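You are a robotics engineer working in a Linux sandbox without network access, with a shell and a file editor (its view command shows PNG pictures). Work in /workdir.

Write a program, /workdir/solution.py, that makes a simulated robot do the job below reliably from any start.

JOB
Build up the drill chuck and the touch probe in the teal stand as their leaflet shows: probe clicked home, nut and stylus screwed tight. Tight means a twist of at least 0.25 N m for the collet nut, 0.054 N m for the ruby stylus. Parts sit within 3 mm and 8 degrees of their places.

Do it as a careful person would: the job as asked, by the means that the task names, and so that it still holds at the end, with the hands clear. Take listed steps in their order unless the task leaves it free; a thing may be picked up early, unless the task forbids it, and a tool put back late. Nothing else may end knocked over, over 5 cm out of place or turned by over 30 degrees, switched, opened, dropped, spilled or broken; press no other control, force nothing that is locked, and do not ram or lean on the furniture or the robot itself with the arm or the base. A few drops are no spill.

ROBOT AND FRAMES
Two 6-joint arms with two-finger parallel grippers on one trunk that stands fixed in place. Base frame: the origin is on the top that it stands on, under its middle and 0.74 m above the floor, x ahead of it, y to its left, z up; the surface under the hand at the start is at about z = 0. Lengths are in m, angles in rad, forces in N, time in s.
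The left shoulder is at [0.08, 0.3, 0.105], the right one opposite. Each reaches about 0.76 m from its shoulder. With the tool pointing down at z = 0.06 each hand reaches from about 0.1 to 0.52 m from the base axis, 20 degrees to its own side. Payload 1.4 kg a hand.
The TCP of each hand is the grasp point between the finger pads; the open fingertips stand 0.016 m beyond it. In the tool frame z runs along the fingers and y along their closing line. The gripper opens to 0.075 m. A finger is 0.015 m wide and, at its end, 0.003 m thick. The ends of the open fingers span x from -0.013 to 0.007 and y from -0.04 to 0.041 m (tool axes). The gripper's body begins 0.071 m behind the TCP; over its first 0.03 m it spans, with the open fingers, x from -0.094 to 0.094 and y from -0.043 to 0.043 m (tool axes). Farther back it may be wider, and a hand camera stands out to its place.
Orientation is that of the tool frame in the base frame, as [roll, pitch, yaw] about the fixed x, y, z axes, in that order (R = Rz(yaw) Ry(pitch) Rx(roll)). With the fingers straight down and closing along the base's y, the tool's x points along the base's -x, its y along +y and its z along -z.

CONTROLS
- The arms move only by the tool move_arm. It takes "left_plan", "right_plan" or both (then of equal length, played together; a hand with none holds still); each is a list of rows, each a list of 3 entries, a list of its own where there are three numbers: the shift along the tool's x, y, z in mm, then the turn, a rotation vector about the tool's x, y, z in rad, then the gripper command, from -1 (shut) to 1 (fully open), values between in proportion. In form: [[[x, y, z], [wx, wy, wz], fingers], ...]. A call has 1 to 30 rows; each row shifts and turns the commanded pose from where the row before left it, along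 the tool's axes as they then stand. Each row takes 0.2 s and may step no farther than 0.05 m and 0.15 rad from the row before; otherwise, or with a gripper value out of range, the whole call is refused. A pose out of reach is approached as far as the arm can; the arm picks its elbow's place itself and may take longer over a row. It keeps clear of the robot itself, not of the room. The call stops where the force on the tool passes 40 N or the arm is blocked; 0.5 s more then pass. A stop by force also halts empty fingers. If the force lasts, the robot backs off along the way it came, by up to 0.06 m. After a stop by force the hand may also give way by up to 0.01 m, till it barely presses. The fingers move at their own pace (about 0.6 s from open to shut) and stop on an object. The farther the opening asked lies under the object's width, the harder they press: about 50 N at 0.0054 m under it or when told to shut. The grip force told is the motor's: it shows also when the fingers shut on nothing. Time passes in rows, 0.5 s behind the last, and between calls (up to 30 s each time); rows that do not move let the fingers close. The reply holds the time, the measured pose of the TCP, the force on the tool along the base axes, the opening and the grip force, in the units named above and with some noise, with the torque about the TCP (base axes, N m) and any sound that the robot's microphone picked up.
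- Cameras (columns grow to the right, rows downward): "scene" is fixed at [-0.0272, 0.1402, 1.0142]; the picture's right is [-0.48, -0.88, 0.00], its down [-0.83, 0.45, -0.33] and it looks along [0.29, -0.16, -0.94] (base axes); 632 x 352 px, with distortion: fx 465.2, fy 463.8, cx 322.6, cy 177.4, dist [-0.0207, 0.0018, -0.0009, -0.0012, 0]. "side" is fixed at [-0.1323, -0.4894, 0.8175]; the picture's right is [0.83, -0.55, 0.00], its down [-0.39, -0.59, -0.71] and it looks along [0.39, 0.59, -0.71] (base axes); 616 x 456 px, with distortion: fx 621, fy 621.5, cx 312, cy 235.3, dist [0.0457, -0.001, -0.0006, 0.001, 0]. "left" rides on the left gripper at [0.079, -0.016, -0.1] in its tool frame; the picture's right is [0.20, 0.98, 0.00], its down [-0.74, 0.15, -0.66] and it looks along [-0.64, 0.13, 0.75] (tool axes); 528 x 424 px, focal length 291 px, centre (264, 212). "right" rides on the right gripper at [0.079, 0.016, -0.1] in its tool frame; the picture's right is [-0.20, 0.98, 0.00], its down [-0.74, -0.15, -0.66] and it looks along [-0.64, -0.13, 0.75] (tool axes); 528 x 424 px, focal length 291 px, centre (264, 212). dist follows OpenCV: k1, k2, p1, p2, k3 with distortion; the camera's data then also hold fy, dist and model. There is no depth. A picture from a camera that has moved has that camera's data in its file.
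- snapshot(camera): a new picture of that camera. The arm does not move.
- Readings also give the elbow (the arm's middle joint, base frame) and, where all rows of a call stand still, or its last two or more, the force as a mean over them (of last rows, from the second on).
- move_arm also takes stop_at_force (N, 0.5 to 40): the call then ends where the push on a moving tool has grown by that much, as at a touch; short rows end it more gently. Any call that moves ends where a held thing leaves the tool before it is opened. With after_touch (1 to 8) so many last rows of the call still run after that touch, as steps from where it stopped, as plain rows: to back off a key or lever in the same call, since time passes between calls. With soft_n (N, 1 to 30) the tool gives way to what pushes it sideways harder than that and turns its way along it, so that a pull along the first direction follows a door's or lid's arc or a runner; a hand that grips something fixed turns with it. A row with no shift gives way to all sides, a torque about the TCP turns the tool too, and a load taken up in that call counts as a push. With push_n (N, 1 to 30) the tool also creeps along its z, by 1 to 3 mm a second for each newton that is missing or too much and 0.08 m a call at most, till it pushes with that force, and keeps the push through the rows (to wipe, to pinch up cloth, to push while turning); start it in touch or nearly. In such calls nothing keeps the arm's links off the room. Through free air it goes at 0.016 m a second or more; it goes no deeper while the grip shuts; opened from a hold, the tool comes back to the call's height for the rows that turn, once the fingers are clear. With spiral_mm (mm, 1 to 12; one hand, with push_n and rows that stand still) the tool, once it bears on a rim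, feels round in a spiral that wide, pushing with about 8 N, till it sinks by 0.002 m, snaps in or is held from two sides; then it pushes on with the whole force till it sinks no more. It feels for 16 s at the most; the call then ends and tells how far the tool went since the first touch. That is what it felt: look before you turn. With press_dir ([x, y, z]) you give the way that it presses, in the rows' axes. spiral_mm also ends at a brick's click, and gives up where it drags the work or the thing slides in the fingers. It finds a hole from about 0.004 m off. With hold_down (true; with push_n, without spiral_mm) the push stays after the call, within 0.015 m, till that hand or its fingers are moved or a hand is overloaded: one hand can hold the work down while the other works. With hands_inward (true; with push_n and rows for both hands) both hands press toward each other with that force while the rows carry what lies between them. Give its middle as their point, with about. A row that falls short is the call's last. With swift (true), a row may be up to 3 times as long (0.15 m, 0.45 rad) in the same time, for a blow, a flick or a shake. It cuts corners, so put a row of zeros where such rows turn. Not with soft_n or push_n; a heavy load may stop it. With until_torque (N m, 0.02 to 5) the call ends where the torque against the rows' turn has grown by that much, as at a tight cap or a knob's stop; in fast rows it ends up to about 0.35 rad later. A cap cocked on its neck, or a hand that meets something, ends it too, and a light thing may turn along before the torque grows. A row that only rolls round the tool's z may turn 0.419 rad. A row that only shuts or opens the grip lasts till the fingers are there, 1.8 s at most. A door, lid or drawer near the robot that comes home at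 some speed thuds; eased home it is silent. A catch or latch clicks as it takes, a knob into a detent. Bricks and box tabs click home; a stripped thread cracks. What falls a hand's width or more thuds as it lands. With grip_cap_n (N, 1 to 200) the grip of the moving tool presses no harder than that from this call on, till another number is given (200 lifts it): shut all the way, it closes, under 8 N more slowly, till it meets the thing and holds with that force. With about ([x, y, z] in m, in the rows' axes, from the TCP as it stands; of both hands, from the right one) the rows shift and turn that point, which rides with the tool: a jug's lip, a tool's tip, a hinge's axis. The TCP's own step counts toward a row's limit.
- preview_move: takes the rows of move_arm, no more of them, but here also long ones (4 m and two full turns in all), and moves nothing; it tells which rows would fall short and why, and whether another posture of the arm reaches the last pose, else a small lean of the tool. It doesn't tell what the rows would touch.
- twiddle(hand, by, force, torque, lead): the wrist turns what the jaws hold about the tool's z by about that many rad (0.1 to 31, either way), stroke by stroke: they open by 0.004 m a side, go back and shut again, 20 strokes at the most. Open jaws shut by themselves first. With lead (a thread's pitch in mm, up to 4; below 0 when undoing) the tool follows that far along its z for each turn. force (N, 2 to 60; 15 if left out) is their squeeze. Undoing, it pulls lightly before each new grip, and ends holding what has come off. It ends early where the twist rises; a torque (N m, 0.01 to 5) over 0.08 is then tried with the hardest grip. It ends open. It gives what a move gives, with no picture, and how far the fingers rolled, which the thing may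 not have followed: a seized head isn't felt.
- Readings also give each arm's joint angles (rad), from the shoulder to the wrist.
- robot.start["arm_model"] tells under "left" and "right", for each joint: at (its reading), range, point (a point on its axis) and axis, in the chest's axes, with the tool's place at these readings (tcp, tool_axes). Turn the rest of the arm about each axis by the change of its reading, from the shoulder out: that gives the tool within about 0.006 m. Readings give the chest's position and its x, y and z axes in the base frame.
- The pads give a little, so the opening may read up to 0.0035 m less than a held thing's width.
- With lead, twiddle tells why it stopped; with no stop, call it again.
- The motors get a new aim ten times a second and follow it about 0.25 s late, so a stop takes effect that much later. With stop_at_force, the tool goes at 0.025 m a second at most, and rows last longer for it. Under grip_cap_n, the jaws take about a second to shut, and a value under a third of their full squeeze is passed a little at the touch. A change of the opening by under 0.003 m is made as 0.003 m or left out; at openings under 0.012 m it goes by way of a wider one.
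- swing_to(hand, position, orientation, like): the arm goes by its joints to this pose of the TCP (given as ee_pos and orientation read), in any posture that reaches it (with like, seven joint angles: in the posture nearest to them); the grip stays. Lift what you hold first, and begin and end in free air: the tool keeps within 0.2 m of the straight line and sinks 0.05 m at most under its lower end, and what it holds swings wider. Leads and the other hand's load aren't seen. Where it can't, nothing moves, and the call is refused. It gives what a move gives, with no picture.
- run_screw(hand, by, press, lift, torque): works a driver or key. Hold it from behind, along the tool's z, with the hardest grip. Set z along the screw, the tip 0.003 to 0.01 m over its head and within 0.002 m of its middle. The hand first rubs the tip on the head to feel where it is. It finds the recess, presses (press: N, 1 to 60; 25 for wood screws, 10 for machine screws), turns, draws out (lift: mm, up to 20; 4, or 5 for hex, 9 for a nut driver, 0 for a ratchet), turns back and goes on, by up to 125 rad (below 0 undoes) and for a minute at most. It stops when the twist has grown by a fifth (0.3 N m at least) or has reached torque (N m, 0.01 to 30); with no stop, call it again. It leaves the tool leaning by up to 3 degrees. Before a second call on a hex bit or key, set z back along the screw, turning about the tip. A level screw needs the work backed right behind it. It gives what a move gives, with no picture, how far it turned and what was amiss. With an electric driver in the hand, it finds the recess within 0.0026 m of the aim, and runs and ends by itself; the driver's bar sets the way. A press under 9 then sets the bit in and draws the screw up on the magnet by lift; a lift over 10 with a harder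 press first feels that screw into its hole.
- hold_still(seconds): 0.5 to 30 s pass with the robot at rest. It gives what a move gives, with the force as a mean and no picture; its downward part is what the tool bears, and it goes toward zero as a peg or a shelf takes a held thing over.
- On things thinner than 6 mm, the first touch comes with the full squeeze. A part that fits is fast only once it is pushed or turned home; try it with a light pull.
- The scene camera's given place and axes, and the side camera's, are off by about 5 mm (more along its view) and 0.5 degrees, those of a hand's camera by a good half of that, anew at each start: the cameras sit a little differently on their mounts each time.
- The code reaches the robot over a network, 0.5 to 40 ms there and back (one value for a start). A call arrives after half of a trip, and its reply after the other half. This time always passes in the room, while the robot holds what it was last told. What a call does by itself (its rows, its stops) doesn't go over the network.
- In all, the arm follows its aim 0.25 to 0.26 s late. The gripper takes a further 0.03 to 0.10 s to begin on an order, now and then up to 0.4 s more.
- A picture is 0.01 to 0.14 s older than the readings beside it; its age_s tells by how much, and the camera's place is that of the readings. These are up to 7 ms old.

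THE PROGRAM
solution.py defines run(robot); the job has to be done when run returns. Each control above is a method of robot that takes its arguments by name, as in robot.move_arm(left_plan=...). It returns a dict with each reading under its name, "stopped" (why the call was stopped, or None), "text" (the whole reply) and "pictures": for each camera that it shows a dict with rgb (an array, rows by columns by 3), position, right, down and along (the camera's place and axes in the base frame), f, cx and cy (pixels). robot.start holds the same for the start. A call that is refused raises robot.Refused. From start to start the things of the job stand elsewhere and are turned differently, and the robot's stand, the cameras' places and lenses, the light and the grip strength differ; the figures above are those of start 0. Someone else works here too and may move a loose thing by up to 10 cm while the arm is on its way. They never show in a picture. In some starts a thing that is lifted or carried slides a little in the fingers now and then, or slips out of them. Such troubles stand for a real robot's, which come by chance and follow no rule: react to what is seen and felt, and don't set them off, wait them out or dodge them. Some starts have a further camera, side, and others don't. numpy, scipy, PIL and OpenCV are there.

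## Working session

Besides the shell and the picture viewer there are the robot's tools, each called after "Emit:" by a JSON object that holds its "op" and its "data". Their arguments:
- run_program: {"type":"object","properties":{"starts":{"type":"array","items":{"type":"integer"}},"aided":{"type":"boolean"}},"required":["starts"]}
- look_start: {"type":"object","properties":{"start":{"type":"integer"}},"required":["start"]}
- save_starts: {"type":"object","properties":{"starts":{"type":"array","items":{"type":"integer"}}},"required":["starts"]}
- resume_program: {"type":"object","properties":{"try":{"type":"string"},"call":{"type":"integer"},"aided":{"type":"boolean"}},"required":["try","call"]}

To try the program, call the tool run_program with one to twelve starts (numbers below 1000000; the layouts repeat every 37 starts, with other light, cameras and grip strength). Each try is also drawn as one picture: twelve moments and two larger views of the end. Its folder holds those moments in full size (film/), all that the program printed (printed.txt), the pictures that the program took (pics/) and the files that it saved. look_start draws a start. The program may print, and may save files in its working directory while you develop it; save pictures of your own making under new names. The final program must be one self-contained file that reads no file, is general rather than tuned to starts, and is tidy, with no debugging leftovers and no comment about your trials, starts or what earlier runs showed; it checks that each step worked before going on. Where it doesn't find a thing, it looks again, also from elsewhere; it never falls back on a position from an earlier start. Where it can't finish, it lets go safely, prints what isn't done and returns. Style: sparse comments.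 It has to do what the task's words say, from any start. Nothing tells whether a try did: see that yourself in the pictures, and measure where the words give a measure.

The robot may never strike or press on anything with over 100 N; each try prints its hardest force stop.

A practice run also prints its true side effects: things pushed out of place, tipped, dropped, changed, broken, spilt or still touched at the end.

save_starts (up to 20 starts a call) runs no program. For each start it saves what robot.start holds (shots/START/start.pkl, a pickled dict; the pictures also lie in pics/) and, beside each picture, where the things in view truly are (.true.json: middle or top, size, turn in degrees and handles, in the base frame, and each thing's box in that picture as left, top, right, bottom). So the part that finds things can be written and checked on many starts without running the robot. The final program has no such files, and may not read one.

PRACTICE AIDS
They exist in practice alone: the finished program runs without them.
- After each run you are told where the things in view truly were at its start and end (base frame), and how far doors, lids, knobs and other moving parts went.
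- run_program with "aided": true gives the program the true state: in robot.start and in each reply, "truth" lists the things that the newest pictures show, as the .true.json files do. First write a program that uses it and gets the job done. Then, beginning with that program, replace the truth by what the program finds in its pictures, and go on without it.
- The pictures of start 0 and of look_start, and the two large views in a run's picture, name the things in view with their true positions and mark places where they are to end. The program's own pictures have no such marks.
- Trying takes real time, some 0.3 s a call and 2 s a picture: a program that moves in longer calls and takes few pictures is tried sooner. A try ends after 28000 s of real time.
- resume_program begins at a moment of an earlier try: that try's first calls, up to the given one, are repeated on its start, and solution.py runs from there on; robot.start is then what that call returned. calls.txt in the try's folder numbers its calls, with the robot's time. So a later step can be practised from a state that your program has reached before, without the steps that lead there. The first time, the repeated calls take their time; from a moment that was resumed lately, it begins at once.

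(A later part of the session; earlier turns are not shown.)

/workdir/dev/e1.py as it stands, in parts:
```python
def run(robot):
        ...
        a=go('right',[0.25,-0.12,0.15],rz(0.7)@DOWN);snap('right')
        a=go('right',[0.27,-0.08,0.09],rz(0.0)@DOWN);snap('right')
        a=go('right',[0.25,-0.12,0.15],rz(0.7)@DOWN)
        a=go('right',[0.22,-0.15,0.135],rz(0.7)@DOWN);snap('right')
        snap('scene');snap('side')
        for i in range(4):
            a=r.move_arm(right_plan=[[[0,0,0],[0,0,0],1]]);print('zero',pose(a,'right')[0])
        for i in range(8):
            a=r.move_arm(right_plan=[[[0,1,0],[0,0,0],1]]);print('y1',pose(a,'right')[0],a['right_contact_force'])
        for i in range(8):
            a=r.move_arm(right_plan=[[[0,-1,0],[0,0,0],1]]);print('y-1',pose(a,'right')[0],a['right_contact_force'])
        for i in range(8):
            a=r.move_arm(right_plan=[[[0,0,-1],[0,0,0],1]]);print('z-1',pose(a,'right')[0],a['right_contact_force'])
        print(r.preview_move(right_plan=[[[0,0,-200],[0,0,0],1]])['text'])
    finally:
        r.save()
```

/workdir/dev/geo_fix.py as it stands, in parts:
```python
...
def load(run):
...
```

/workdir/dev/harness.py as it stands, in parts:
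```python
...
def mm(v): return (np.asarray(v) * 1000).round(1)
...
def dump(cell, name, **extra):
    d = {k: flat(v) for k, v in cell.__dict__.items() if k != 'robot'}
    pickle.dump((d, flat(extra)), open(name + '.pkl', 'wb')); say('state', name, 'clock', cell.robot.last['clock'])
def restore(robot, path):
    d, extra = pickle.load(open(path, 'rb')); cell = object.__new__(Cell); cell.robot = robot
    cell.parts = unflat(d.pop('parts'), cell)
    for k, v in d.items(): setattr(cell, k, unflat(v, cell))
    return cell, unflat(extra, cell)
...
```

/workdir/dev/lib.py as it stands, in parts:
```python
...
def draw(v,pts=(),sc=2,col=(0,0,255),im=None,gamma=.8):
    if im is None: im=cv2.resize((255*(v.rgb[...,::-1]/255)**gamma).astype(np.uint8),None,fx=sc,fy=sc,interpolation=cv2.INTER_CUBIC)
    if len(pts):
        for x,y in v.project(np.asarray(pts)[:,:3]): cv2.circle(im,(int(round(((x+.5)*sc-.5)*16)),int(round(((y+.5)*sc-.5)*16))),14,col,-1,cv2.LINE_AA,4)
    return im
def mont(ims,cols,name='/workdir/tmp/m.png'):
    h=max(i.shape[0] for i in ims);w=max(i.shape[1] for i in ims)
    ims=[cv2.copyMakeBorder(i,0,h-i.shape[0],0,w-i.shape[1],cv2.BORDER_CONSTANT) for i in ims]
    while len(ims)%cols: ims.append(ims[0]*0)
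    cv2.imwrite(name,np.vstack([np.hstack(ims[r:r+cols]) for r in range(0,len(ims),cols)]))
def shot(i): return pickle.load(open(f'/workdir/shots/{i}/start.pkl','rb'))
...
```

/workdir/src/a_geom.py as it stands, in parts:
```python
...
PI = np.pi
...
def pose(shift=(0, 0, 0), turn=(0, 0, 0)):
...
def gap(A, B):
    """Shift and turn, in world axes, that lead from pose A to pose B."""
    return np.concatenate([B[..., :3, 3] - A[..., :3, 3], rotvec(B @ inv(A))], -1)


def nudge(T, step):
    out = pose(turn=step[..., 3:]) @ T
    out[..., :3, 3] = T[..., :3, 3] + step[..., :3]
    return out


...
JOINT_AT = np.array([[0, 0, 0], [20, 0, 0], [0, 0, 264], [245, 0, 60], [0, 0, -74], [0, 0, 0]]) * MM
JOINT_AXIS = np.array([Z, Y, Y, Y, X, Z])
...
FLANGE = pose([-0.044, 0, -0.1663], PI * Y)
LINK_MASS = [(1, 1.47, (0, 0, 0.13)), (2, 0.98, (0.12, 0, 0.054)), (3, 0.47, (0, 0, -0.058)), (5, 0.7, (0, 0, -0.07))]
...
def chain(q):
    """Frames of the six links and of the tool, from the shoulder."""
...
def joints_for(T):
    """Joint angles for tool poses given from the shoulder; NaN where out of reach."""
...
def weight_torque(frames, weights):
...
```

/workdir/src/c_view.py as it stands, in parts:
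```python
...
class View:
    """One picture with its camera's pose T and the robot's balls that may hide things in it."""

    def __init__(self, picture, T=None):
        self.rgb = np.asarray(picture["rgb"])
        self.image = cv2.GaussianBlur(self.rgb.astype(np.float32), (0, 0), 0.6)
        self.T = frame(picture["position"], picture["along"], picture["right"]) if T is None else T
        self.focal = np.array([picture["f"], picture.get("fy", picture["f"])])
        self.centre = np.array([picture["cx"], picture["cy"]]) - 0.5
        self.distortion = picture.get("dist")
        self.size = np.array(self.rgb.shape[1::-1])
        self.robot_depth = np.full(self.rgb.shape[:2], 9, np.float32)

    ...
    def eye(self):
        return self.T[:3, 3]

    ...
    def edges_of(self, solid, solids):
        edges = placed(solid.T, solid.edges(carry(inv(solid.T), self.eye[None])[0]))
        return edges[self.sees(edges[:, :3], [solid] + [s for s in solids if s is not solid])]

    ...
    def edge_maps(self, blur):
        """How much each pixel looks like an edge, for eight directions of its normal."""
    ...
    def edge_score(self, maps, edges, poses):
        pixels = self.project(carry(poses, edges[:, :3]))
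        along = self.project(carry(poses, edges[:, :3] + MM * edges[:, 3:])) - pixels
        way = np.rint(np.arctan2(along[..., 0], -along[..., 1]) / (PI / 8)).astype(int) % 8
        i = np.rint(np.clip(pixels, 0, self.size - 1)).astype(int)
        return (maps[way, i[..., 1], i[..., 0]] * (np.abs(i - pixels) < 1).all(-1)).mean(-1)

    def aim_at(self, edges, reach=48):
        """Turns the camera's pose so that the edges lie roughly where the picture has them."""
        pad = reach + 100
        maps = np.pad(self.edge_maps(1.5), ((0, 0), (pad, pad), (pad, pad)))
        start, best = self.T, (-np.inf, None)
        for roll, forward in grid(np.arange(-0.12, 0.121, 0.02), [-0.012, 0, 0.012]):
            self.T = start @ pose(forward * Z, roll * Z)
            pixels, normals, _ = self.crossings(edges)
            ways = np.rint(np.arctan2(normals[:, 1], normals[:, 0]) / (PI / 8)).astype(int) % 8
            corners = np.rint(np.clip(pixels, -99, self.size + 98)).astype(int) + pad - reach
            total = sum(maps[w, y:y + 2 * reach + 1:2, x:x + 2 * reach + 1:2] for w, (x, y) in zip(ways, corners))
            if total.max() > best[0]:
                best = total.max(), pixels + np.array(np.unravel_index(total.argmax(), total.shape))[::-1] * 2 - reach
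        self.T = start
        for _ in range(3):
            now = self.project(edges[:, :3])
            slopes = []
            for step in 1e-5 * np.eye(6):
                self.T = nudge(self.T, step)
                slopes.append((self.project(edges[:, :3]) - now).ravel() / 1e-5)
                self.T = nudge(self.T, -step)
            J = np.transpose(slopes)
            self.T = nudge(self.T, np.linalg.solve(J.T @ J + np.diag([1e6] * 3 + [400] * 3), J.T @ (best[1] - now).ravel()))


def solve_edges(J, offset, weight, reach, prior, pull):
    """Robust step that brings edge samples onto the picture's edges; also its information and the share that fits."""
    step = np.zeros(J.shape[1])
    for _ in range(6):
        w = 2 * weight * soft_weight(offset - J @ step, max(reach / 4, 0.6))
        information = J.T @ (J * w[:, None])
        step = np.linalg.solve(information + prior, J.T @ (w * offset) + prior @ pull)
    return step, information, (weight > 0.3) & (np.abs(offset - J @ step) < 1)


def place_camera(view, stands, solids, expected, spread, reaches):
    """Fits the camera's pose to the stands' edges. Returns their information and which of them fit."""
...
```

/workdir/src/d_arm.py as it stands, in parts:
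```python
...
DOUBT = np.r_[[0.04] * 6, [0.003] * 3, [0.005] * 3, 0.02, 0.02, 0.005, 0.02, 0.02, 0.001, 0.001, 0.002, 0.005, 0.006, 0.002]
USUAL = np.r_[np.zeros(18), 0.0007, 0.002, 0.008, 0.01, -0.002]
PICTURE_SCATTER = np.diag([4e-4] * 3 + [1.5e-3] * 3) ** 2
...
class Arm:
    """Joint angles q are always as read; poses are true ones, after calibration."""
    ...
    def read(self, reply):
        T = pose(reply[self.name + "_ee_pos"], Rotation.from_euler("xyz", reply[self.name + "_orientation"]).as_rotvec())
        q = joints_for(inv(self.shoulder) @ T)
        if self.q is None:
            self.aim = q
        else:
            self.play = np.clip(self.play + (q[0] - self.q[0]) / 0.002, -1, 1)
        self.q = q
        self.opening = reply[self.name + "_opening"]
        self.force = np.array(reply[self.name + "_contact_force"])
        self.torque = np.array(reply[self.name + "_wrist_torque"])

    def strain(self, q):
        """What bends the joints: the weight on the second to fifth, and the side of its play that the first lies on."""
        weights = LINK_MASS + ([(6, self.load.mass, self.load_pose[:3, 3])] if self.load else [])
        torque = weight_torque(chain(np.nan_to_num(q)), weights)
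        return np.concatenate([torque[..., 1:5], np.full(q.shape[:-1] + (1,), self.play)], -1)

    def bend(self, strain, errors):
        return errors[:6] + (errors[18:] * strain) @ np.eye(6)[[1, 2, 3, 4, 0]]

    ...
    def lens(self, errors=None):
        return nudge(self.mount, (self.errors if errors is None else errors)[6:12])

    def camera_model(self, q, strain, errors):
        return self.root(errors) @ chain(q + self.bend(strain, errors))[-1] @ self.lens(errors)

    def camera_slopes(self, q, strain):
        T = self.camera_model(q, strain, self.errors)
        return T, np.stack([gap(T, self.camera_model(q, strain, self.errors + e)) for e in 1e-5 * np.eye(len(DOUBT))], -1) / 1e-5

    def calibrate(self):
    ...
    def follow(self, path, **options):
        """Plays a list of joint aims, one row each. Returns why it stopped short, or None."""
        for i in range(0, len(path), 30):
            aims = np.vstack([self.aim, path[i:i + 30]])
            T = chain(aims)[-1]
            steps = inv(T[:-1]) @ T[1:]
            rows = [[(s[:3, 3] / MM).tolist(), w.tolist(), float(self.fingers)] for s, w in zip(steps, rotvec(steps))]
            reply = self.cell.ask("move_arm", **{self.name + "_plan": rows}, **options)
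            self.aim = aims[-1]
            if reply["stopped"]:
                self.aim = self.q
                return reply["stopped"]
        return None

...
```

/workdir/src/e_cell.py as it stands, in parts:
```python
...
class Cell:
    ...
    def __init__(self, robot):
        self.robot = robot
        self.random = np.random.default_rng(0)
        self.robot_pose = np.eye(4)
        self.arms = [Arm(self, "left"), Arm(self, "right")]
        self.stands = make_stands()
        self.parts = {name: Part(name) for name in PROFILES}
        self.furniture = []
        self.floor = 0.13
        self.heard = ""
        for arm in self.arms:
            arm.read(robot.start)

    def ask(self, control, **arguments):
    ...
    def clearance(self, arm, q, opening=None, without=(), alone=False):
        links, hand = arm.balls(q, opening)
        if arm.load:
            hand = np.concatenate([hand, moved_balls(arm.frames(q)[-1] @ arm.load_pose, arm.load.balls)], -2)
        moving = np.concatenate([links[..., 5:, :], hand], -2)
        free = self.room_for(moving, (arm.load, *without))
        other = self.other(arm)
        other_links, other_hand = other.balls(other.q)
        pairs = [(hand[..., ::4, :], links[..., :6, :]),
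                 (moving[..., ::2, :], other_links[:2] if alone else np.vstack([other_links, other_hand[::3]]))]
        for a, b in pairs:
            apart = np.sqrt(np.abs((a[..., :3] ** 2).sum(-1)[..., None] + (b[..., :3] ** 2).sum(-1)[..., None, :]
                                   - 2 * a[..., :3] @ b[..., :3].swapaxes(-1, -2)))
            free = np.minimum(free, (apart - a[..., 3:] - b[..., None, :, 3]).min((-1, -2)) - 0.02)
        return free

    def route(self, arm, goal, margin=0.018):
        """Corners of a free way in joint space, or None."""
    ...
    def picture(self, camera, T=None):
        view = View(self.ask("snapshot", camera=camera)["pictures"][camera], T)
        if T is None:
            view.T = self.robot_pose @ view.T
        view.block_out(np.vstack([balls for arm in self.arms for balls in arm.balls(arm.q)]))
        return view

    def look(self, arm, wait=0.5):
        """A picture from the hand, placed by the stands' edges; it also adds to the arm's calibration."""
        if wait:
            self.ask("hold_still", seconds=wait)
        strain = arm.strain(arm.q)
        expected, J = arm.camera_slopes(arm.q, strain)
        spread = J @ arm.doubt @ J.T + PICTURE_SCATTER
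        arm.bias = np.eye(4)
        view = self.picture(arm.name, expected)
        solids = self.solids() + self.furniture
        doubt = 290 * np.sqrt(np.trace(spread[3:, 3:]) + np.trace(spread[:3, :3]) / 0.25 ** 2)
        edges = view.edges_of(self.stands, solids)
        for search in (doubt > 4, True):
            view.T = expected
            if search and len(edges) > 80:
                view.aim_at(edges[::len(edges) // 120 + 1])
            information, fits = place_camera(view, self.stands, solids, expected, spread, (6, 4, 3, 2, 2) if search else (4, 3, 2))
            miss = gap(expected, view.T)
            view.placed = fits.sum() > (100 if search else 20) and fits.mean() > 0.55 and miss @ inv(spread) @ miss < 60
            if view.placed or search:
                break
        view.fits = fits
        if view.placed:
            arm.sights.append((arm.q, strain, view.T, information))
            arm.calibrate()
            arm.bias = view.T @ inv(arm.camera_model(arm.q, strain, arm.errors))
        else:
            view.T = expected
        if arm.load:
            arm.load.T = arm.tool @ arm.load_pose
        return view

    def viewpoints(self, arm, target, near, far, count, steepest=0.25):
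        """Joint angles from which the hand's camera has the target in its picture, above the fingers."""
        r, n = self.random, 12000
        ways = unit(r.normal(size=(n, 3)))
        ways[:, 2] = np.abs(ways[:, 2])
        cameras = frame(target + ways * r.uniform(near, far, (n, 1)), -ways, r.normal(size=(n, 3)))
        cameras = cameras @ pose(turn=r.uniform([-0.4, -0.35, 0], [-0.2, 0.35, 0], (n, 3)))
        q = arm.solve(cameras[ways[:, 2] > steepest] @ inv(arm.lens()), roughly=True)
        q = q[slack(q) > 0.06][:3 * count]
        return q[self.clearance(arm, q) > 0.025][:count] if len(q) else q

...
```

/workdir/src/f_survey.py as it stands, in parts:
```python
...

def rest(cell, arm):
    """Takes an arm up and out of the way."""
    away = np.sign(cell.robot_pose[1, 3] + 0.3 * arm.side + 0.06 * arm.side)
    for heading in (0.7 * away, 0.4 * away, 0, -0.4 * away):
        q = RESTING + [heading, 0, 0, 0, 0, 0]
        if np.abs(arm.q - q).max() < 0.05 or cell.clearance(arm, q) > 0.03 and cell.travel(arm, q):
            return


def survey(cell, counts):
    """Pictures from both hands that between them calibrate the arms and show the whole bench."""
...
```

View /workdir/tmp/m.png

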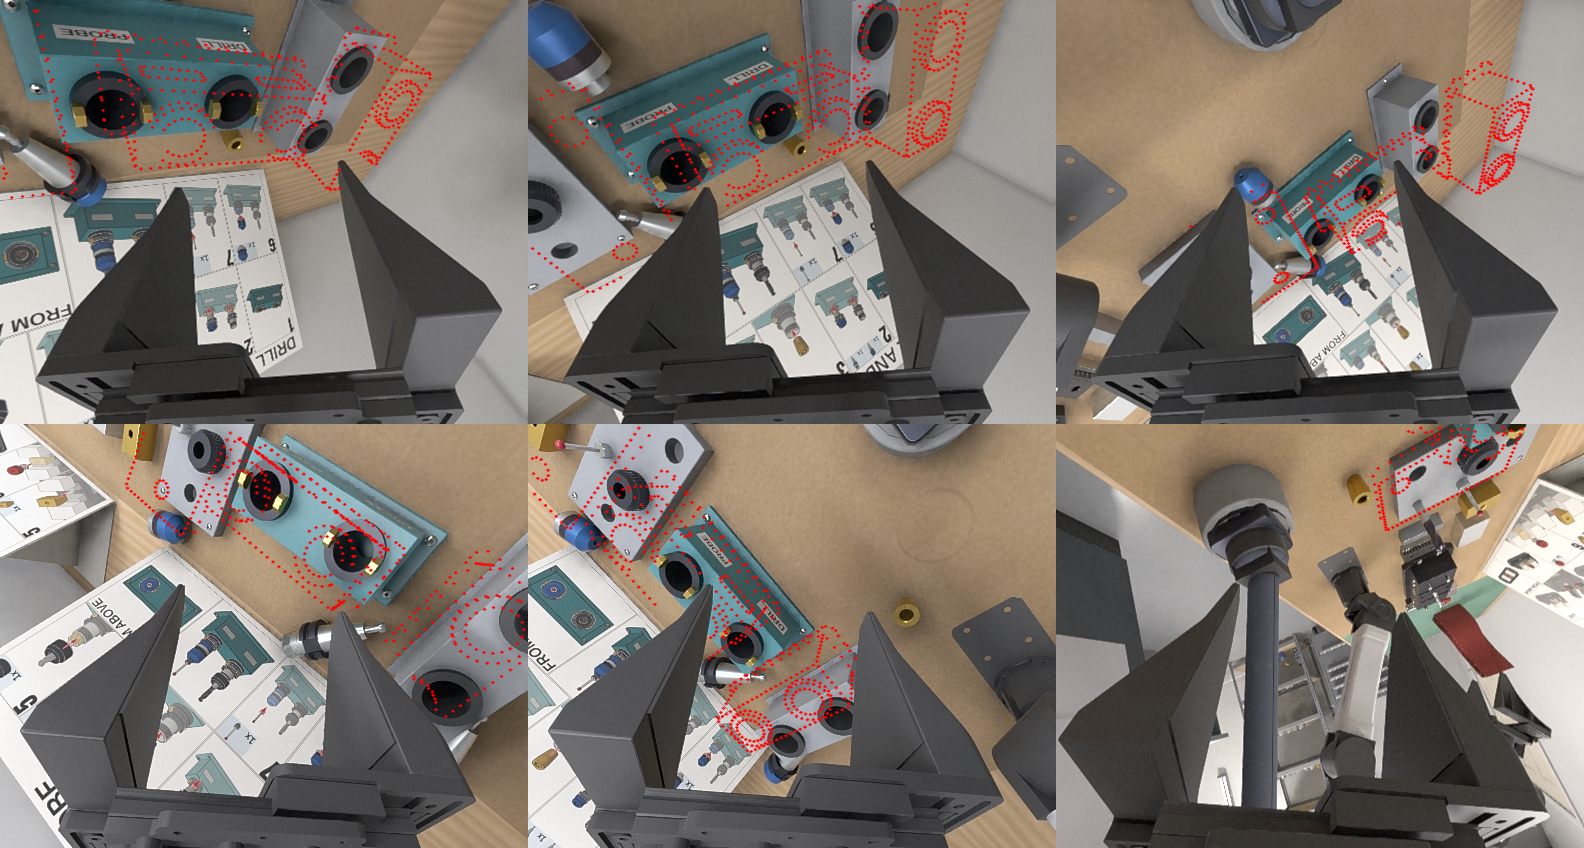

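```bash
cd /workdir; python - <<'E'
s=open('src/c_view.py').read()
a=s.index("    def aim_at(");b=s.index("def solve_edges(")
s=s[:a]+'''    def aim_at(self, edges, spread, count, random):
        """Searches the camera's likely poses for the one that puts the edges where the picture has them."""
        coarse, fine = self.edge_maps(3.5), self.edge_maps(1.5)
        steps = random.multivariate_normal(np.zeros(6), 2 * spread, count)
        middle = edges[:, :3].mean(0) - self.eye
        for maps, size in ((coarse, 1), (coarse, 0.6), (fine, 0.3), (fine, 0.15), (fine, 0)):
            best = steps[np.argsort(-self.edge_score(maps, edges, self.T @ inv(nudge(self.T, steps))))[:40]]
            turns = size * random.normal(size=(40, 40, 3)) * 0.03
            shifts = size * random.normal(size=(40, 40, 3)) * 0.004 - np.cross(turns, middle)
            steps = np.vstack([best, (best[:, None] + np.concatenate([shifts, turns], -1)).reshape(-1, 6)])
        self.T = nudge(self.T, best[0])


'''+s[b:]
open('src/c_view.py','w').write(s)
s=open('src/e_cell.py').read()
a=s.index("    def look(");b=s.index("    def viewpoints(")
s=s[:a]+'''    def look(self, arm, wait=0.5):
        if wait:
            self.ask("hold_still", seconds=wait)
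        view = self.picture(arm.name, arm.tool @ arm.lens())
        view.q, view.strain = arm.q, arm.strain(arm.q)
        self.place(arm, view)
        arm.bias = view.T @ inv(arm.camera_model(view.q, view.strain, arm.errors))
        if arm.load:
            arm.load.T = arm.tool @ arm.load_pose
        return view

    def place(self, arm, view):
        """Finds where a hand's picture was taken by the stands' edges in it, which adds to the arm's calibration."""
        expected, J = arm.camera_slopes(view.q, view.strain)
        spread = J @ arm.doubt @ J.T + PICTURE_SCATTER
        doubt = 290 * np.sqrt(np.trace(spread[3:, 3:]) + np.trace(spread[:3, :3]) / 0.25 ** 2)
        solids = self.solids() + self.furniture
        for search in (doubt > 4, True):
            view.T = expected
            edges = view.edges_of(self.stands, solids)
            if search and len(edges) > 60:
                view.aim_at(edges[::len(edges) // 100 + 1], spread, int(np.clip(30 * doubt ** 2, 1000, 25000)), self.random)
            information, fits = place_camera(view, self.stands, solids, expected, spread, (6, 4, 3, 2, 2) if search else (4, 3, 2))
            miss = gap(expected, view.T)
            if fits.sum() > min(20 + 5 * doubt, 120) and fits.mean() > 0.65 and miss @ inv(spread) @ miss < 60:
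                view.placed = True
                arm.sights.append((view.q, view.strain, view.T, information))
                arm.calibrate()
                return
        view.T = expected

'''+s[b:]
s=s.replace("        return free\n\n    def route","        return free - (0.02, 0.01, 0.005, 0)[min(len(arm.sights), 3)]\n\n    def route").replace("self.floor = 0.13","self.floor = 0.115")
s=s.replace('''View(self.ask("snapshot", camera=camera)["pictures"][camera], T)''','''View(self.ask("snapshot", camera=camera)["pictures"][camera], camera, T)''')
open('src/e_cell.py','w').write(s)
s=open('src/c_view.py').read()
s=s.replace("def __init__(self, picture, T=None):\n","def __init__(self, picture, camera, T=None):\n        self.camera, self.placed = camera, False\n")
open('src/c_view.py','w').write(s)
s=open('src/f_survey.py').read()
s=s.replace("        rest(cell, arm)\n    return views","        rest(cell, arm)\n        for view in views:\n            if view.camera == arm.name and not view.placed:\n                cell.place(arm, view)\n    return views")
open('src/f_survey.py','w').write(s)
E
cat > dev/recal.py <<'E'
from lib import *
class Fake: start=shot(0)
for run in sorted(glob.glob('../runs/009_*')+glob.glob('../runs/010_*')):
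    cell,ex=restore(Fake(),run+'/survey.pkl');L=pickle.load(open(run+'/log.pkl','rb'));t=time.time()
    cell.arms=[Arm(cell,'left'),Arm(cell,'right')];V=iter(ex['views']);out=[]
    for n,k,r in L:
        if 'left_ee_pos' in r:
            for a in cell.arms: a.read(r)
        if n=='snapshot' and k['camera'] in('left','right'):
            v=next(V);a=cell.arms[k['camera']=='right'];v.camera=a.name;v.placed=False;v.q=a.q;v.strain=a.strain(a.q);cell.place(a,v);out.append(int(v.placed))
    for v in ex['views']:
        if not v.placed: cell.place(cell.arms[v.camera=='right'],v)
    for v in ex['wide']: v.camera='scene' if v.rgb.shape[0]==352 else 'side'
    print(run[-7:],out,sum(v.placed for v in ex['views']),round(time.time()-t),[int(np.abs(a.errors[:6]).max()*1000) for a in cell.arms])
    cell.robot.last={'clock':0};dump(cell,run+'/survey2',**ex)
E
cd dev; python recal.py | grep -v state
```

```text
_start0 [1, 1, 1, 1, 1, 1, 1, 1, 1, 1, 1, 1, 1, 1, 1] 15 3 [37, 51]
start14 [1, 1, 1, 1, 1, 1, 1, 1, 1, 1, 1, 1, 1, 1, 1] 15 3 [45, 38]
_start1 [1, 0, 1, 1, 1, 1, 1, 1, 1, 1, 1, 1, 1, 1, 1] 15 3 [67, 26]
start10 [1, 1, 1, 1, 1, 1, 1, 1, 1, 1, 1, 1, 1, 1, 1] 15 3 [71, 38]
start16 [1, 1, 1, 1, 1, 1, 1, 1, 1, 1, 1] 11 2 [28, 31]
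start22 [1, 1, 1, 1, 1, 1, 1, 1, 1, 1, 1, 1, 1, 1, 1] 15 3 [62, 53]
start27 [1, 1, 1, 1, 1, 1, 1, 1, 1, 1, 1, 1, 1, 1, 1] 15 3 [84, 75]
start29 [1, 1, 1, 1, 1, 1, 1, 1, 1, 1, 1, 1, 1, 1, 1] 15 3 [30, 68]
_start3 [1, 1, 1, 1, 1, 1, 1, 1, 1, 1, 1, 1, 1, 1, 1] 15 3 [81, 59]
start31 [1, 1, 1, 1, 1, 1, 1, 1, 1, 1, 1, 0, 1, 0, 0] 12 4 [56, 104]
_start4 [1, 1, 1, 1, 1, 1, 1, 1, 1, 1, 1, 1, 1, 1, 1] 15 3 [23, 58]
_start9 [1, 1, 1, 1, 1, 1, 1, 1, 1, 1, 1, 1, 1, 1, 1] 15 3 [24, 54]
```

```bash
cd /workdir/dev; python - <<'E'
from lib import *
class Fake: start=shot(0)
cell,ex=restore(Fake(),f'../runs/010_start31/survey2.pkl');a=cell.arms[1];print(mm(a.errors));ims=[]
for v in ex['views'][8:]:
    T,J=a.camera_slopes(v.q,v.strain);sp=J@a.doubt@J.T+PICTURE_SCATTER;p=v.placed
    i,f=place_camera(v,cell.stands,cell.solids()+cell.furniture,T,sp*100,(6,4,3,2,2));m=gap(T,v.T);print(p,len(f),f.mean().round(2),mm(m),(m@inv(sp)@m).round(),v.q.round(2),v.strain.round(2))
E
```

```text
[  39.8 -104.2  -26.5  -82.2  -63.9  -30.     1.     3.9    2.    -4.6    6.3   -0.8  -14.3   15.8  -12.4   -3.7   31.4    0.     3.5    1.1    8.8    5.5   -2.1]
True 463 0.93 [-0.  -0.1 -0.4  0.5 -2.5  0.3] 2.0 [ 0.74 -0.12  0.15 -0.41  0.31 -0.35] [ 3.54  4.46  0.46 -0.14  1.  ]
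True 503 0.94 [-0.4 -0.6  1.4 -0.4  3.3  2.2] 13.0 [ 0.67 -0.19  0.22 -0.4   0.34 -0.75] [ 3.03  4.44  0.44 -0.15 -0.39]
True 485 0.95 [ -9.1  17.8   8.2 -26.    4.8 -42.4] 505.0 [ 1.41 -0.81  0.55 -0.22 -0.08 -1.5 ] [-1.26  4.11  0.58  0.03 -0.63]
False 564 0.3 [ 2.6 -6.7  1.7  6.3 12.2 17.1] 167.0 [ 0.97 -0.36  0.26 -0.29  0.11 -0.74] [ 1.67  4.3   0.48 -0.05  1.  ]
True 399 0.91 [ 1.3  0.3 -1.3  2.5  3.2  0.3] 9.0 [ 0.79  0.27 -0.31 -0.22  0.53 -1.91] [ 6.17  4.22  0.3  -0.24 -1.  ]
False 404 0.44 [  2.9   6.1   0.6 -11.3   5.3  -1.4] 155.0 [ 0.92 -0.17  0.19 -0.3   0.28 -1.08] [ 3.08  4.34  0.35 -0.13  0.66]
False 471 0.39 [ -0.5  -5.9 -10.6  16.8 -24.7  24.8] 430.0 [ 0.93 -0.39  0.28 -0.4   0.27 -0.34] [ 1.59  4.41  0.6  -0.11  1.  ]
```

```bash
cd /workdir/dev; python - <<'E'
from lib import *
class Fake: start=shot(0)
cell,ex=restore(Fake(),f'../runs/010_start31/survey2.pkl');a=cell.arms[1];print(mm(cell.arms[0].errors));ims=[]
S=[]
for v in ex['views'][8:]:
    T,J=a.camera_slopes(v.q,v.strain);sp=np.diag([.01]*3+[.04]*3)**2;v.T=T;e=v.edges_of(cell.stands,[]);v.aim_at(e[::4],sp,20000,cell.random)
    i,f=place_camera(v,cell.stands,cell.solids()+cell.furniture,T,sp,(6,4,3,2,2));S.append((v.q,v.strain,v.T,i))
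    print(f.mean().round(2),mm(gap(a.camera_model(v.q,v.strain,USUAL),v.T)))
from scipy.optimize import least_squares
q,st,T,I=map(np.array,zip(*S))
f=lambda x:np.r_[(gap(a.camera_model(q,st,x),T)/np.sqrt(np.diag(PICTURE_SCATTER))).ravel(),(x-USUAL)/DOUBT]
o=least_squares(f,USUAL,x_scale=DOUBT);print(mm(o.x));print(mm(gap(a.camera_model(q,st,o.x),T)))
L=pickle.load(open('../runs/010_start31/log.pkl','rb'))
for n,k,r in L[-24:]:
    if n=='hold_still': print(r['right_contact_force'],r['right_wrist_torque'],r['right_ee_pos'])
E
```

```text
[ 10.3   2.2 -11.1  10.1 -56.1 -32.9   3.4   0.8  -3.3   0.7   0.5   0.1   9.3  14.6   0.4   5.2  -9.9   0.    0.6   2.2   8.6  13.7  -2.7]
0.93 [ -16.3   25.3   -1.5  103.2 -138.2  -11.1]
0.93 [ -17.8   22.7    2.3   94.7 -140.6   -8.5]
0.95 [-18.3  31.1  23.1 189.8 -30.8 -61.4]
0.97 [ -24.7   28.7    4.4  135.4 -102.2    3.9]
0.91 [ -24.8   15.9   21.3  107.  -128.6   -8.4]
0.96 [ -23.    24.7    6.5  124.2 -113.    -8.3]
0.93 [ -20.6   29.1    1.9  133.3 -109.3  -14. ]
[  14.8  -54.9   20.3 -158.4  -61.6   -3.1    2.3    1.9    1.1    0.9   -3.2   -0.5  -34.4   13.2    8.    -5.9   52.8    0.     0.1   -0.7    4.7  -28.8    8.8]
[[  3.1  -2.2   0.3   2.5  -3.   -4.9]
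 [  0.5  -1.4   1.8   7.7   0.1  12. ]
 [  2.4   1.6  -0.4   2.9   2.8 -26.1]
 [ -4.6   0.4   0.1  -3.4   3.8  13.5]
 [ -1.2   0.9  -0.8   1.1  -1.7  10. ]
 [  1.1   0.7  -0.6  -4.2   1.3  -2.9]
 [ -1.4  -0.   -0.2  -2.4  -1.   -0.4]]
[-0.1, -0.1, -0.1] [-0.06, 0.0, 0.03] [0.2238, -0.0632, 0.1933]
[-0.8, 0.5, 1.3] [0.01, -0.07, 0.0] [0.2152, -0.0683, 0.1996]
[3.0, 0.5, -0.6] [0.04, 0.03, 0.1] [0.0552, -0.1358, 0.1919]
[-2.0, -0.3, -0.9] [-0.02, 0.01, -0.07] [0.147, -0.087, 0.207]
[-1.1, -1.1, -0.4] [0.0, -0.02, -0.01] [0.2531, 0.0657, 0.244]
[0.1, -1.0, -1.0] [-0.01, -0.02, 0.02] [0.1536, -0.0396, 0.1996]
[0.0, 0.7, 0.5] [-0.03, 0.04, -0.04] [0.1527, -0.0786, 0.2148]
```

```bash
cd /workdir/dev; cat > resid.py <<'E'
from lib import *
from scipy.optimize import least_squares
class Fake: start=shot(0)
D=[]
for run in sorted(glob.glob('../runs/009_*')+glob.glob('../runs/010_*')):
    cell,ex=restore(Fake(),run+'/survey2.pkl');L=pickle.load(open(run+'/log.pkl','rb'))
    for a in cell.arms:
        C=pose(L[0][2][a.name+'_ee_pos'],Rotation.from_euler('xyz',L[0][2][a.name+'_orientation']).as_rotvec());dirs=[];d=np.zeros(6);q=joints_for(inv(a.shoulder)@C)
        for n,k,r in L:
            if n=='move_arm' and a.name+'_plan' in k:
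                for t,w,g in k[a.name+'_plan']: C=C@pose(np.array(t)/1000,w);q1=joints_for(inv(a.shoulder)@C);d=np.clip(d+(q1-q)/.01,-1,1);q=q1
            if n=='snapshot' and k['camera']==a.name: dirs.append(d)
        S=[]
        for v,d in zip([v for v in ex['views'] if v.camera==a.name],dirs):
            sp=np.diag([.01]*3+[.04]*3)**2;T=v.T
            if not v.placed: e=v.edges_of(cell.stands,[]);v.aim_at(e[::4],sp,20000,cell.random)
            i,f=place_camera(v,cell.stands,cell.solids()+cell.furniture,T,sp,(6,4,3,2,2))
            if f.mean()>.7 and f.sum()>150: S.append((v.q,v.strain,v.T,d,weight_torque(chain(v.q),LINK_MASS)))
        D.append((run[-7:]+a.name[0],cell.robot_pose@a.shoulder,a.mount,*map(np.array,zip(*S))))
pickle.dump(D,open('D2.pkl','wb'))
E
python resid.py; cat > resid2.py <<'E'
from lib import *
from scipy.optimize import least_squares
D=pickle.load(open('D2.pkl','rb'));sg=np.sqrt(np.diag(PICTURE_SCATTER))
def fit(d,extra):
    name,root,mount,q,st,T,dr,tau=d
    F={'dir':(dr,.01),'sign':(np.tanh(tau/.02),.01),'scale':(q-[0,0,0,-1,0,0],.02),'sin':(np.sin(q),.02),'cos':(np.cos(q),.02),'sin2':(np.sin(2*q),.01),'cos2':(np.cos(2*q),.01)}
    pr=np.r_[DOUBT*np.r_[[1.5]*6,[1]*17],sum([[F[e][1] if e in F else .03]*6 for e in extra],[])];x0=np.r_[USUAL,np.zeros(6*len(extra))]
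    def res(x):
        qq=q+x[:6]+(x[18:23]*st)@np.eye(6)[[1,2,3,4,0]];bend=[np.eye(4)]*7
        for i,e in enumerate(extra):
            y=x[23+6*i:][:6]
            if e in F: qq=qq+F[e][0]*y
            else: j=int(e);bend[j]=pose(y[:3]*.1,y[3:])
        S=pose(JOINT_AT,qq[...,None]*JOINT_AXIS);M=root@pose(x[12:15],x[15:18])
        for j in range(6): M=M@pose(JOINT_AT[j])@bend[j]@pose(turn=qq[:,j,None]*JOINT_AXIS[j])
        return gap(M@bend[6]@FLANGE@nudge(mount,x[6:12]),T)
    o=least_squares(lambda z:np.r_[(res(x0+z*pr)/sg).ravel(),z],0*x0,max_nfev=8);return 2*o.cost,x0+o.x*pr,res(x0+o.x*pr)
if __name__=='__main__':
  print([(d[0][5:],len(d[3]),round(fit(d,[])[0])) for d in D])
  d=[d for d in D if d[0]=='start31r'][0]
  for e in('dir','sign','scale','sin','cos','sin2','cos2','0','1','2','3','4','5','6'): c,x,r=fit(d,[e]);print(e,round(c),mm(x[:6]),mm(x[12:17]),mm(x[23:]))
E
python resid2.py
```

```text
[('t0l', 8, 43), ('t0r', 7, 26), ('14l', 8, 35), ('14r', 7, 25), ('t1l', 7, 75), ('t1r', 7, 45), ('10l', 8, 67), ('10r', 7, 74), ('16l', 8, 89), ('16r', 2, 4), ('22l', 8, 182), ('22r', 7, 31), ('27l', 8, 88), ('27r', 7, 36), ('29l', 8, 129), ('29r', 7, 36), ('t3l', 8, 59), ('t3r', 7, 70), ('31l', 8, 36), ('31r', 7, 1015), ('t4l', 8, 77), ('t4r', 7, 221), ('t9l', 8, 91), ('t9r', 7, 32)]
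dir 366 [  27.9  -32.4   29.8 -187.5  -52.1  -25.5] [-30.3   4.8  10.7  -1.3  28.3] [-12.5   0.1  -1.3  -2.6   0.6  -0.5]
sign 566 [  24.   -65.7   37.9 -213.7  -43.7  -39.8] [-27.   -0.6  12.8 -56.3  27.2] [ -0.    1.9   1.1  -5.9 -28.8   0. ]
scale 582 [  66.6  -23.4   -3.8 -164.2  -22.   -29.2] [-26.8   6.8   4.8  -9.4   4.9] [-65.    4.2 -13.3   3.3  -9.2  -9.2]
sin 748 [  70.3  -39.5   17.2 -173.7  -51.7  -22.1] [-30.4   6.8   7.5 -15.4  30.4] [-65.   -0.9  -1.4  14.6  27.8  -1. ]
cos 534 [ -38.3  -43.7   -5.  -174.9  -53.9  -17.1] [-28.1   6.    7.2 -10.2   5.5] [76.9 16.5 17.8  0.6 34.1 -6.5]
sin2 348 [ -61.   -24.    -7.1 -149.2  -25.1  -17. ] [-29.2   8.5   0.5   9.4   5.3] [ 80.1  -9.7  -2.4   7.3 -19.4  -3.2]
cos2 696 [  26.3  -22.7    3.9 -175.5  -53.3  -22.1] [-29.6   7.1   5.5   3.3  16.8] [30.2 -0.7  8.4  5.7 12.7  0.9]
0 1009 [  13.   -56.1   28.  -165.3  -62.2   -4.5] [-33.4  12.7   6.6  -1.8  16.2] [-7.9  2.8 23.7 -4.2 36.4  3.2]
1 849 [  25.3  -34.8  -75.7  -88.9 -105.1   -0.6] [-43.3  13.8  -6.5 -10.8  30.1] [ 86.7 -12.5 -23.8  57.8  -8.7   8.8]
2 541 [ -29.6  -39.8  -29.3 -112.4   26.2   -1.6] [-35.3  15.8  -3.3 -10.   30.6] [ -1.   17.9  11.7 -54.4  -7.3  12.4]
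3 900 [ 21.7 -25.9 -53.4 -86.5  -7.  -27. ] [-39.9  16.9  -7.3   3.3  40. ] [ 10.7 -55.9  -0.8 -52.4 -21.6  -7.4]
4 933 [ 22.3 -44.4 -62.5 -94.7 -48.8 -11.9] [-42.   16.5  -6.8  -4.5  46.3] [  38.6 -112.2  -59.7  -12.2    4.9   -0.6]
5 606 [  -2.3  -41.3  -67.9 -138.3  -28.5  -13.6] [-36.5  19.5  -6.2   9.3  15.2] [ -20.6 -101.5  -48.7   -7.1   72.8   -3.4]
6 1014 [  16.5  -55.4   26.8 -164.8  -61.9   -3.8] [-34.   12.8   8.9  -6.   51.9] [-12.2  10.5  -1.9  -1.1  -2.9  -1. ]
```

```bash
cd /workdir/dev; cat > resid3.py <<'E'
from resid2 import *
def fit2(d,js):
    name,root,mount,q,st,T,dr,tau=d;n=len(q)
    pr=np.r_[DOUBT*np.r_[[1.5]*6,[1]*17],[.03]*n*len(js)];x0=np.r_[USUAL,np.zeros(n*len(js))]
    def res(x):
        qq=q+x[:6]+(x[18:23]*st)@np.eye(6)[[1,2,3,4,0]];qq[:,js]+=x[23:].reshape(n,-1)
        return gap(root@pose(x[12:15],x[15:18])@chain(qq)[-1]@nudge(mount,x[6:12]),T)
    o=least_squares(lambda z:np.r_[(res(x0+z*pr)/sg).ravel(),z],0*x0,max_nfev=8);return 2*o.cost,x0+o.x*pr
for nm in('start31r','_start4r','start22l','start29l','_start9l','start16l'):
    d=[d for d in D if d[0]==nm][0];c=[fit2(d,[j]) for j in range(6)];j=int(np.argmin([a[0] for a in c]));print(nm,[round(a[0]) for a in c],mm(c[j][1][:6]),mm(c[j][1][22]))
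    print('  ',j,mm(c[j][1][23:]),'q',d[3][:,j].round(2),'dir',d[6][:,j].round(1),'tau',d[7][:,j].round(2))
E
python resid3.py
```

```text
start31r [100, 931, 912, 931, 435, 418] [  17.   -27.1    6.4 -175.1  -32.1  -25.4] -1.7
   0 [  2.9   5.1 -42.7  23.7   2.2   5.8   7.3] q [0.74 0.67 1.41 0.97 0.79 0.92 0.93] dir [ 1. -1.  1. -1. -1.  1.  1.] tau [0. 0. 0. 0. 0. 0. 0.]
_start4r [210, 130, 130, 183, 130, 189] [ 0.4 -4.3 -9.  62.6  2.4 19.4] -2.9
   2 [  0.6   3.1   4.7  -3.1 -10.1  -1.5   4.1] q [-0.05  0.18 -0.49 -0.92  0.56  0.6   0.65] dir [-1.  1. -1. -1.  1.  1.  1.] tau [4.16 4.3  4.17 4.22 4.08 4.5  4.4 ]
start22l [159, 89, 131, 136, 91, 165] [  8.    1.8  -0.4  62.1 -24.9  17.1] -2.0
   1 [  4.1   3.5   3.7   4.5  -8.7 -11.2   1.7   2.8] q [-0.06 -0.08  0.31 -0.64 -0.83 -0.84 -0.3  -0.66] dir [ 1. -1.  1. -1. -1. -1.  1. -1.] tau [ 3.62  3.48  6.53 -0.42 -1.61 -1.62  1.98 -0.48]
start29l [92, 74, 100, 112, 104, 98] [ -1.6  -3.4   0.2  24.9  15.9 -17.7] 2.7
   1 [ 4.3 -3.4 -7.2  6.2 -1.7 -0.1 -3.3  4.2] q [-0.02 -0.4  -0.92  0.03 -0.83  0.18 -0.34 -0.77] dir [ 1. -1. -1.  1. -1.  1. -1. -1.] tau [ 3.94  1.3  -2.28  4.4  -1.14  5.44  1.85 -1.04]
_start9l [76, 32, 59, 71, 77, 61] [  0.6  11.8 -13.4  17.  -14.1  12.9] -1.3
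   1 [ 4.2  1.7  2.5  4.6 -4.3  0.2 -9.9  3.9] q [-0.19 -0.79  0.26 -0.04 -0.8  -0.1  -0.9  -0.6 ] dir [ 1. -1.  1. -1. -1.  1. -1.  1.] tau [ 3.11 -0.92  6.35  4.53 -1.65  3.54 -1.73  0.04]
start16l [67, 40, 73, 70, 72, 56] [  6.7   6.4   9.4 -43.5 -19.8  18.2] -2.2
   1 [  6.1  14.8   4.5  -8.  -14.1   3.  -12.1   7.3] q [-0.25 -0.17 -0.31 -0.76 -0.79 -0.59 -0.92 -0.17] dir [ 1.  1. -1. -1. -1.  1. -1.  1.] tau [ 2.32  2.82  1.97 -1.2  -1.21  0.   -1.91  2.95]
```

```bash
cd /workdir/dev; python - <<'E'
from lib import *
class Fake: start=shot(0)
cell,ex=restore(Fake(),f'../runs/010_start31/survey2.pkl');ims=[]
for v in ex['wide']:
    im=draw(v,sc=1.5);m=cv2.resize((v.robot_depth<8).astype(np.uint8),im.shape[1::-1]);m=cv2.erode(m,np.ones((9,9)));im[(m-cv2.erode(m,np.ones((3,3))))>0]=(0,255,255);ims.append(im)
ims+=[draw(v,v.edges_of(cell.stands,[]),sc=1.2) for v in ex['views'][10:12]]
mont(ims,2)
E
```

```text
(no output)
```

View /workdir/tmp/m.png

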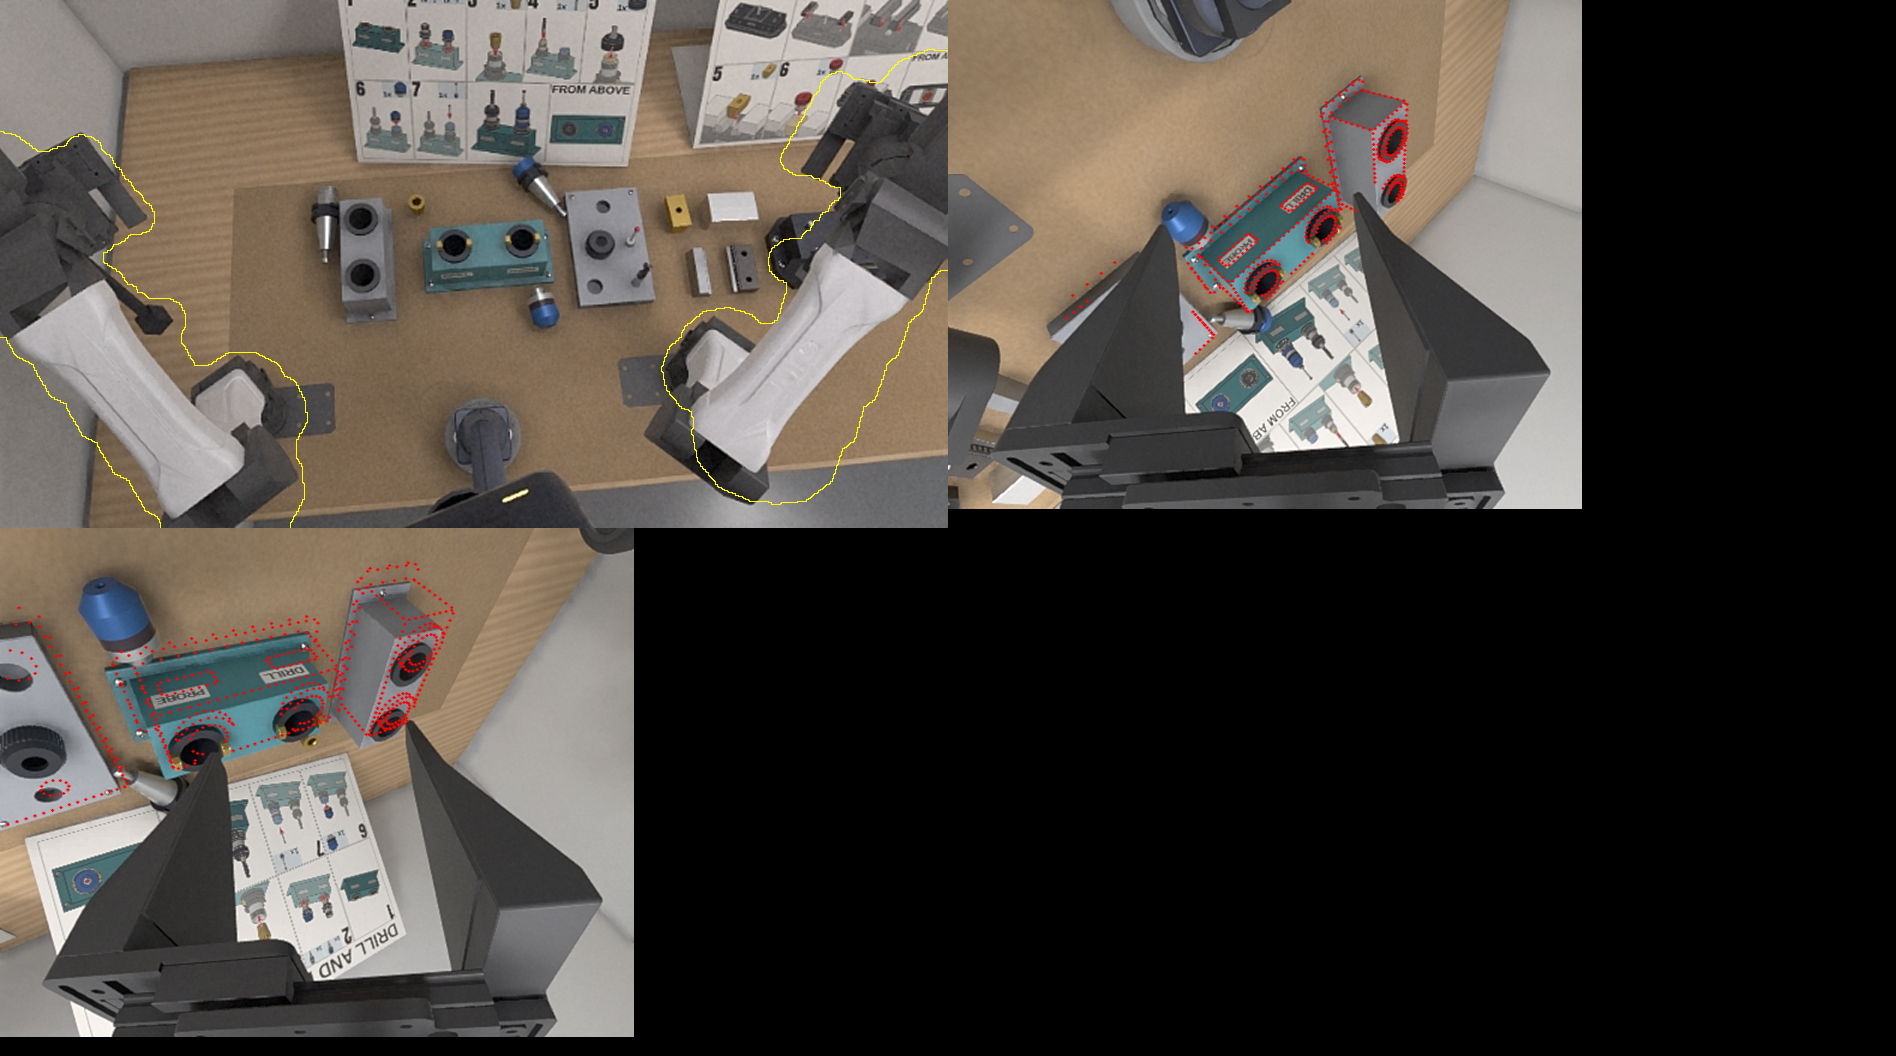

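```bash
cd /workdir/dev; python - <<'E'
from lib import *
def cmp(r,s):
    k=1 if s=='left' else -1
    q=joints_for(inv(pose([.06,.3*k,.105]))@pose(r[s+'_ee_pos'],Rotation.from_euler('xyz',r[s+'_orientation']).as_rotvec()))
    j=np.array(r[s+'_joint angles']);jj=np.array([-k*j[0],j[1],j[3]-PI/2,j[4]-PI/2,k*(j[5]-PI/2),k*j[6]]);return mm(q-jj),q.round(2)
L=pickle.load(open('../runs/010_start31/log.pkl','rb'))
for n,k,r in L[:8]+L[-24:]:
    if n in('hold_still','start'): print(*cmp(r,'right'),cmp(r,'left')[0])
for n,k,r in L:
    if n=='move_arm' and r['text'].count('\n')>20: print(r['text'][:300])
print(L[4][2]['text'][-600:])
print([ (i,np.abs(cmp(shot(i),'right')[0]).max().item(),np.abs(cmp(shot(i),'left')[0]).max().item()) for i in range(28,34)])
E
```

```text
[-0.8 -2.5  2.7 -0.7  1.   1.2] [ 0.01  0.46 -0.32 -0.11  0.01 -0.01] [ 0.6 -0.6 -0.1 -0.8  0.1  0. ]
[-2.4 -0.1  0.7  1.1  2.6  2.2] [-0.55 -0.59  0.09 -0.3  -0.01 -0.01] [ 0.6  1.   0.7 -0.1 -1.  -1.2]
[-0.3  1.1 -1.3  0.9 -0.2  0.2] [ 0.74 -0.12  0.15 -0.41  0.31 -0.35] [-0.8 -1.5  0.4 -0.3  2.8  2.2]
[-0.2  0.1 -1.2 -0.2 -0.4  1.1] [ 0.67 -0.19  0.22 -0.4   0.34 -0.75] [-0.8 -1.5  0.4 -0.3  2.8  2.2]
[ 2.7 -0.1  0.6 -0.3 -1.2 -2.2] [ 1.41 -0.81  0.55 -0.22 -0.08 -1.5 ] [-0.8 -1.3 -0.1  0.   2.8  2.2]
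[-0.7 -0.8  1.1  0.8 -0.7  1. ] [ 0.97 -0.36  0.26 -0.29  0.11 -0.74] [-0.8  0.7 -0.1  0.   2.8  2.2]
[ 0.5  1.8 -3.4  1.5  0.4  2. ] [ 0.79  0.27 -0.31 -0.22  0.53 -1.91] [ 3.   0.5 -0.1  0.2 -2.5 -1.8]
[-0.7 -0.1  0.4 -0.2  0.6 -0.6] [ 0.92 -0.17  0.19 -0.3   0.28 -1.08] [ 3.   0.5 -0.1  0.2 -2.5 -1.8]
[-1.7 -0.2  0.7 -0.2 -0.   0.4] [ 0.93 -0.39  0.28 -0.4   0.27 -0.34] [ 2.1  0.6 -0.6  0.6 -1.9 -1.2]
rasp_force: 0.1
left_joint angles: [-0.562, -0.597, 0.0, 1.66, 1.283, 1.562, -0.01]
left_elbow: [-0.049, 0.2321, 0.3229]
right_ee_pos: [0.2298, -0.4057, 0.2952]
right_orientation: [-3.131, 0.797, 2.586]
right_contact_force: [2.0, 2.7, 1.3]
right_wrist_torque: [0.02, 0.0, -0.09]
right_opening: 0.075
right_grasp_force: 0.1
right_joint angles: [-0.541, -0.593, 0.0, 1.663, 1.272, 1.592, 0.01]
right_elbow: [-0.0489, -0.234, 0.324]
right joints allow a turn about the tool's z of: [2.269, -2.269]
chest position: [-0.0001, -0.0002, 0.105]
chest axes: [[1.0, 0.0, 0.0], [0.0, 1.0, 0.0], [0.0, 0.0, 1.0]]
[(28, 0.9, 2.0), (29, 0.9, 1.0), (30, 1.6, 0.4), (31, 2.7, 0.8), (32, 1.8, 1.0), (33, 2.3, 1.3)]
```

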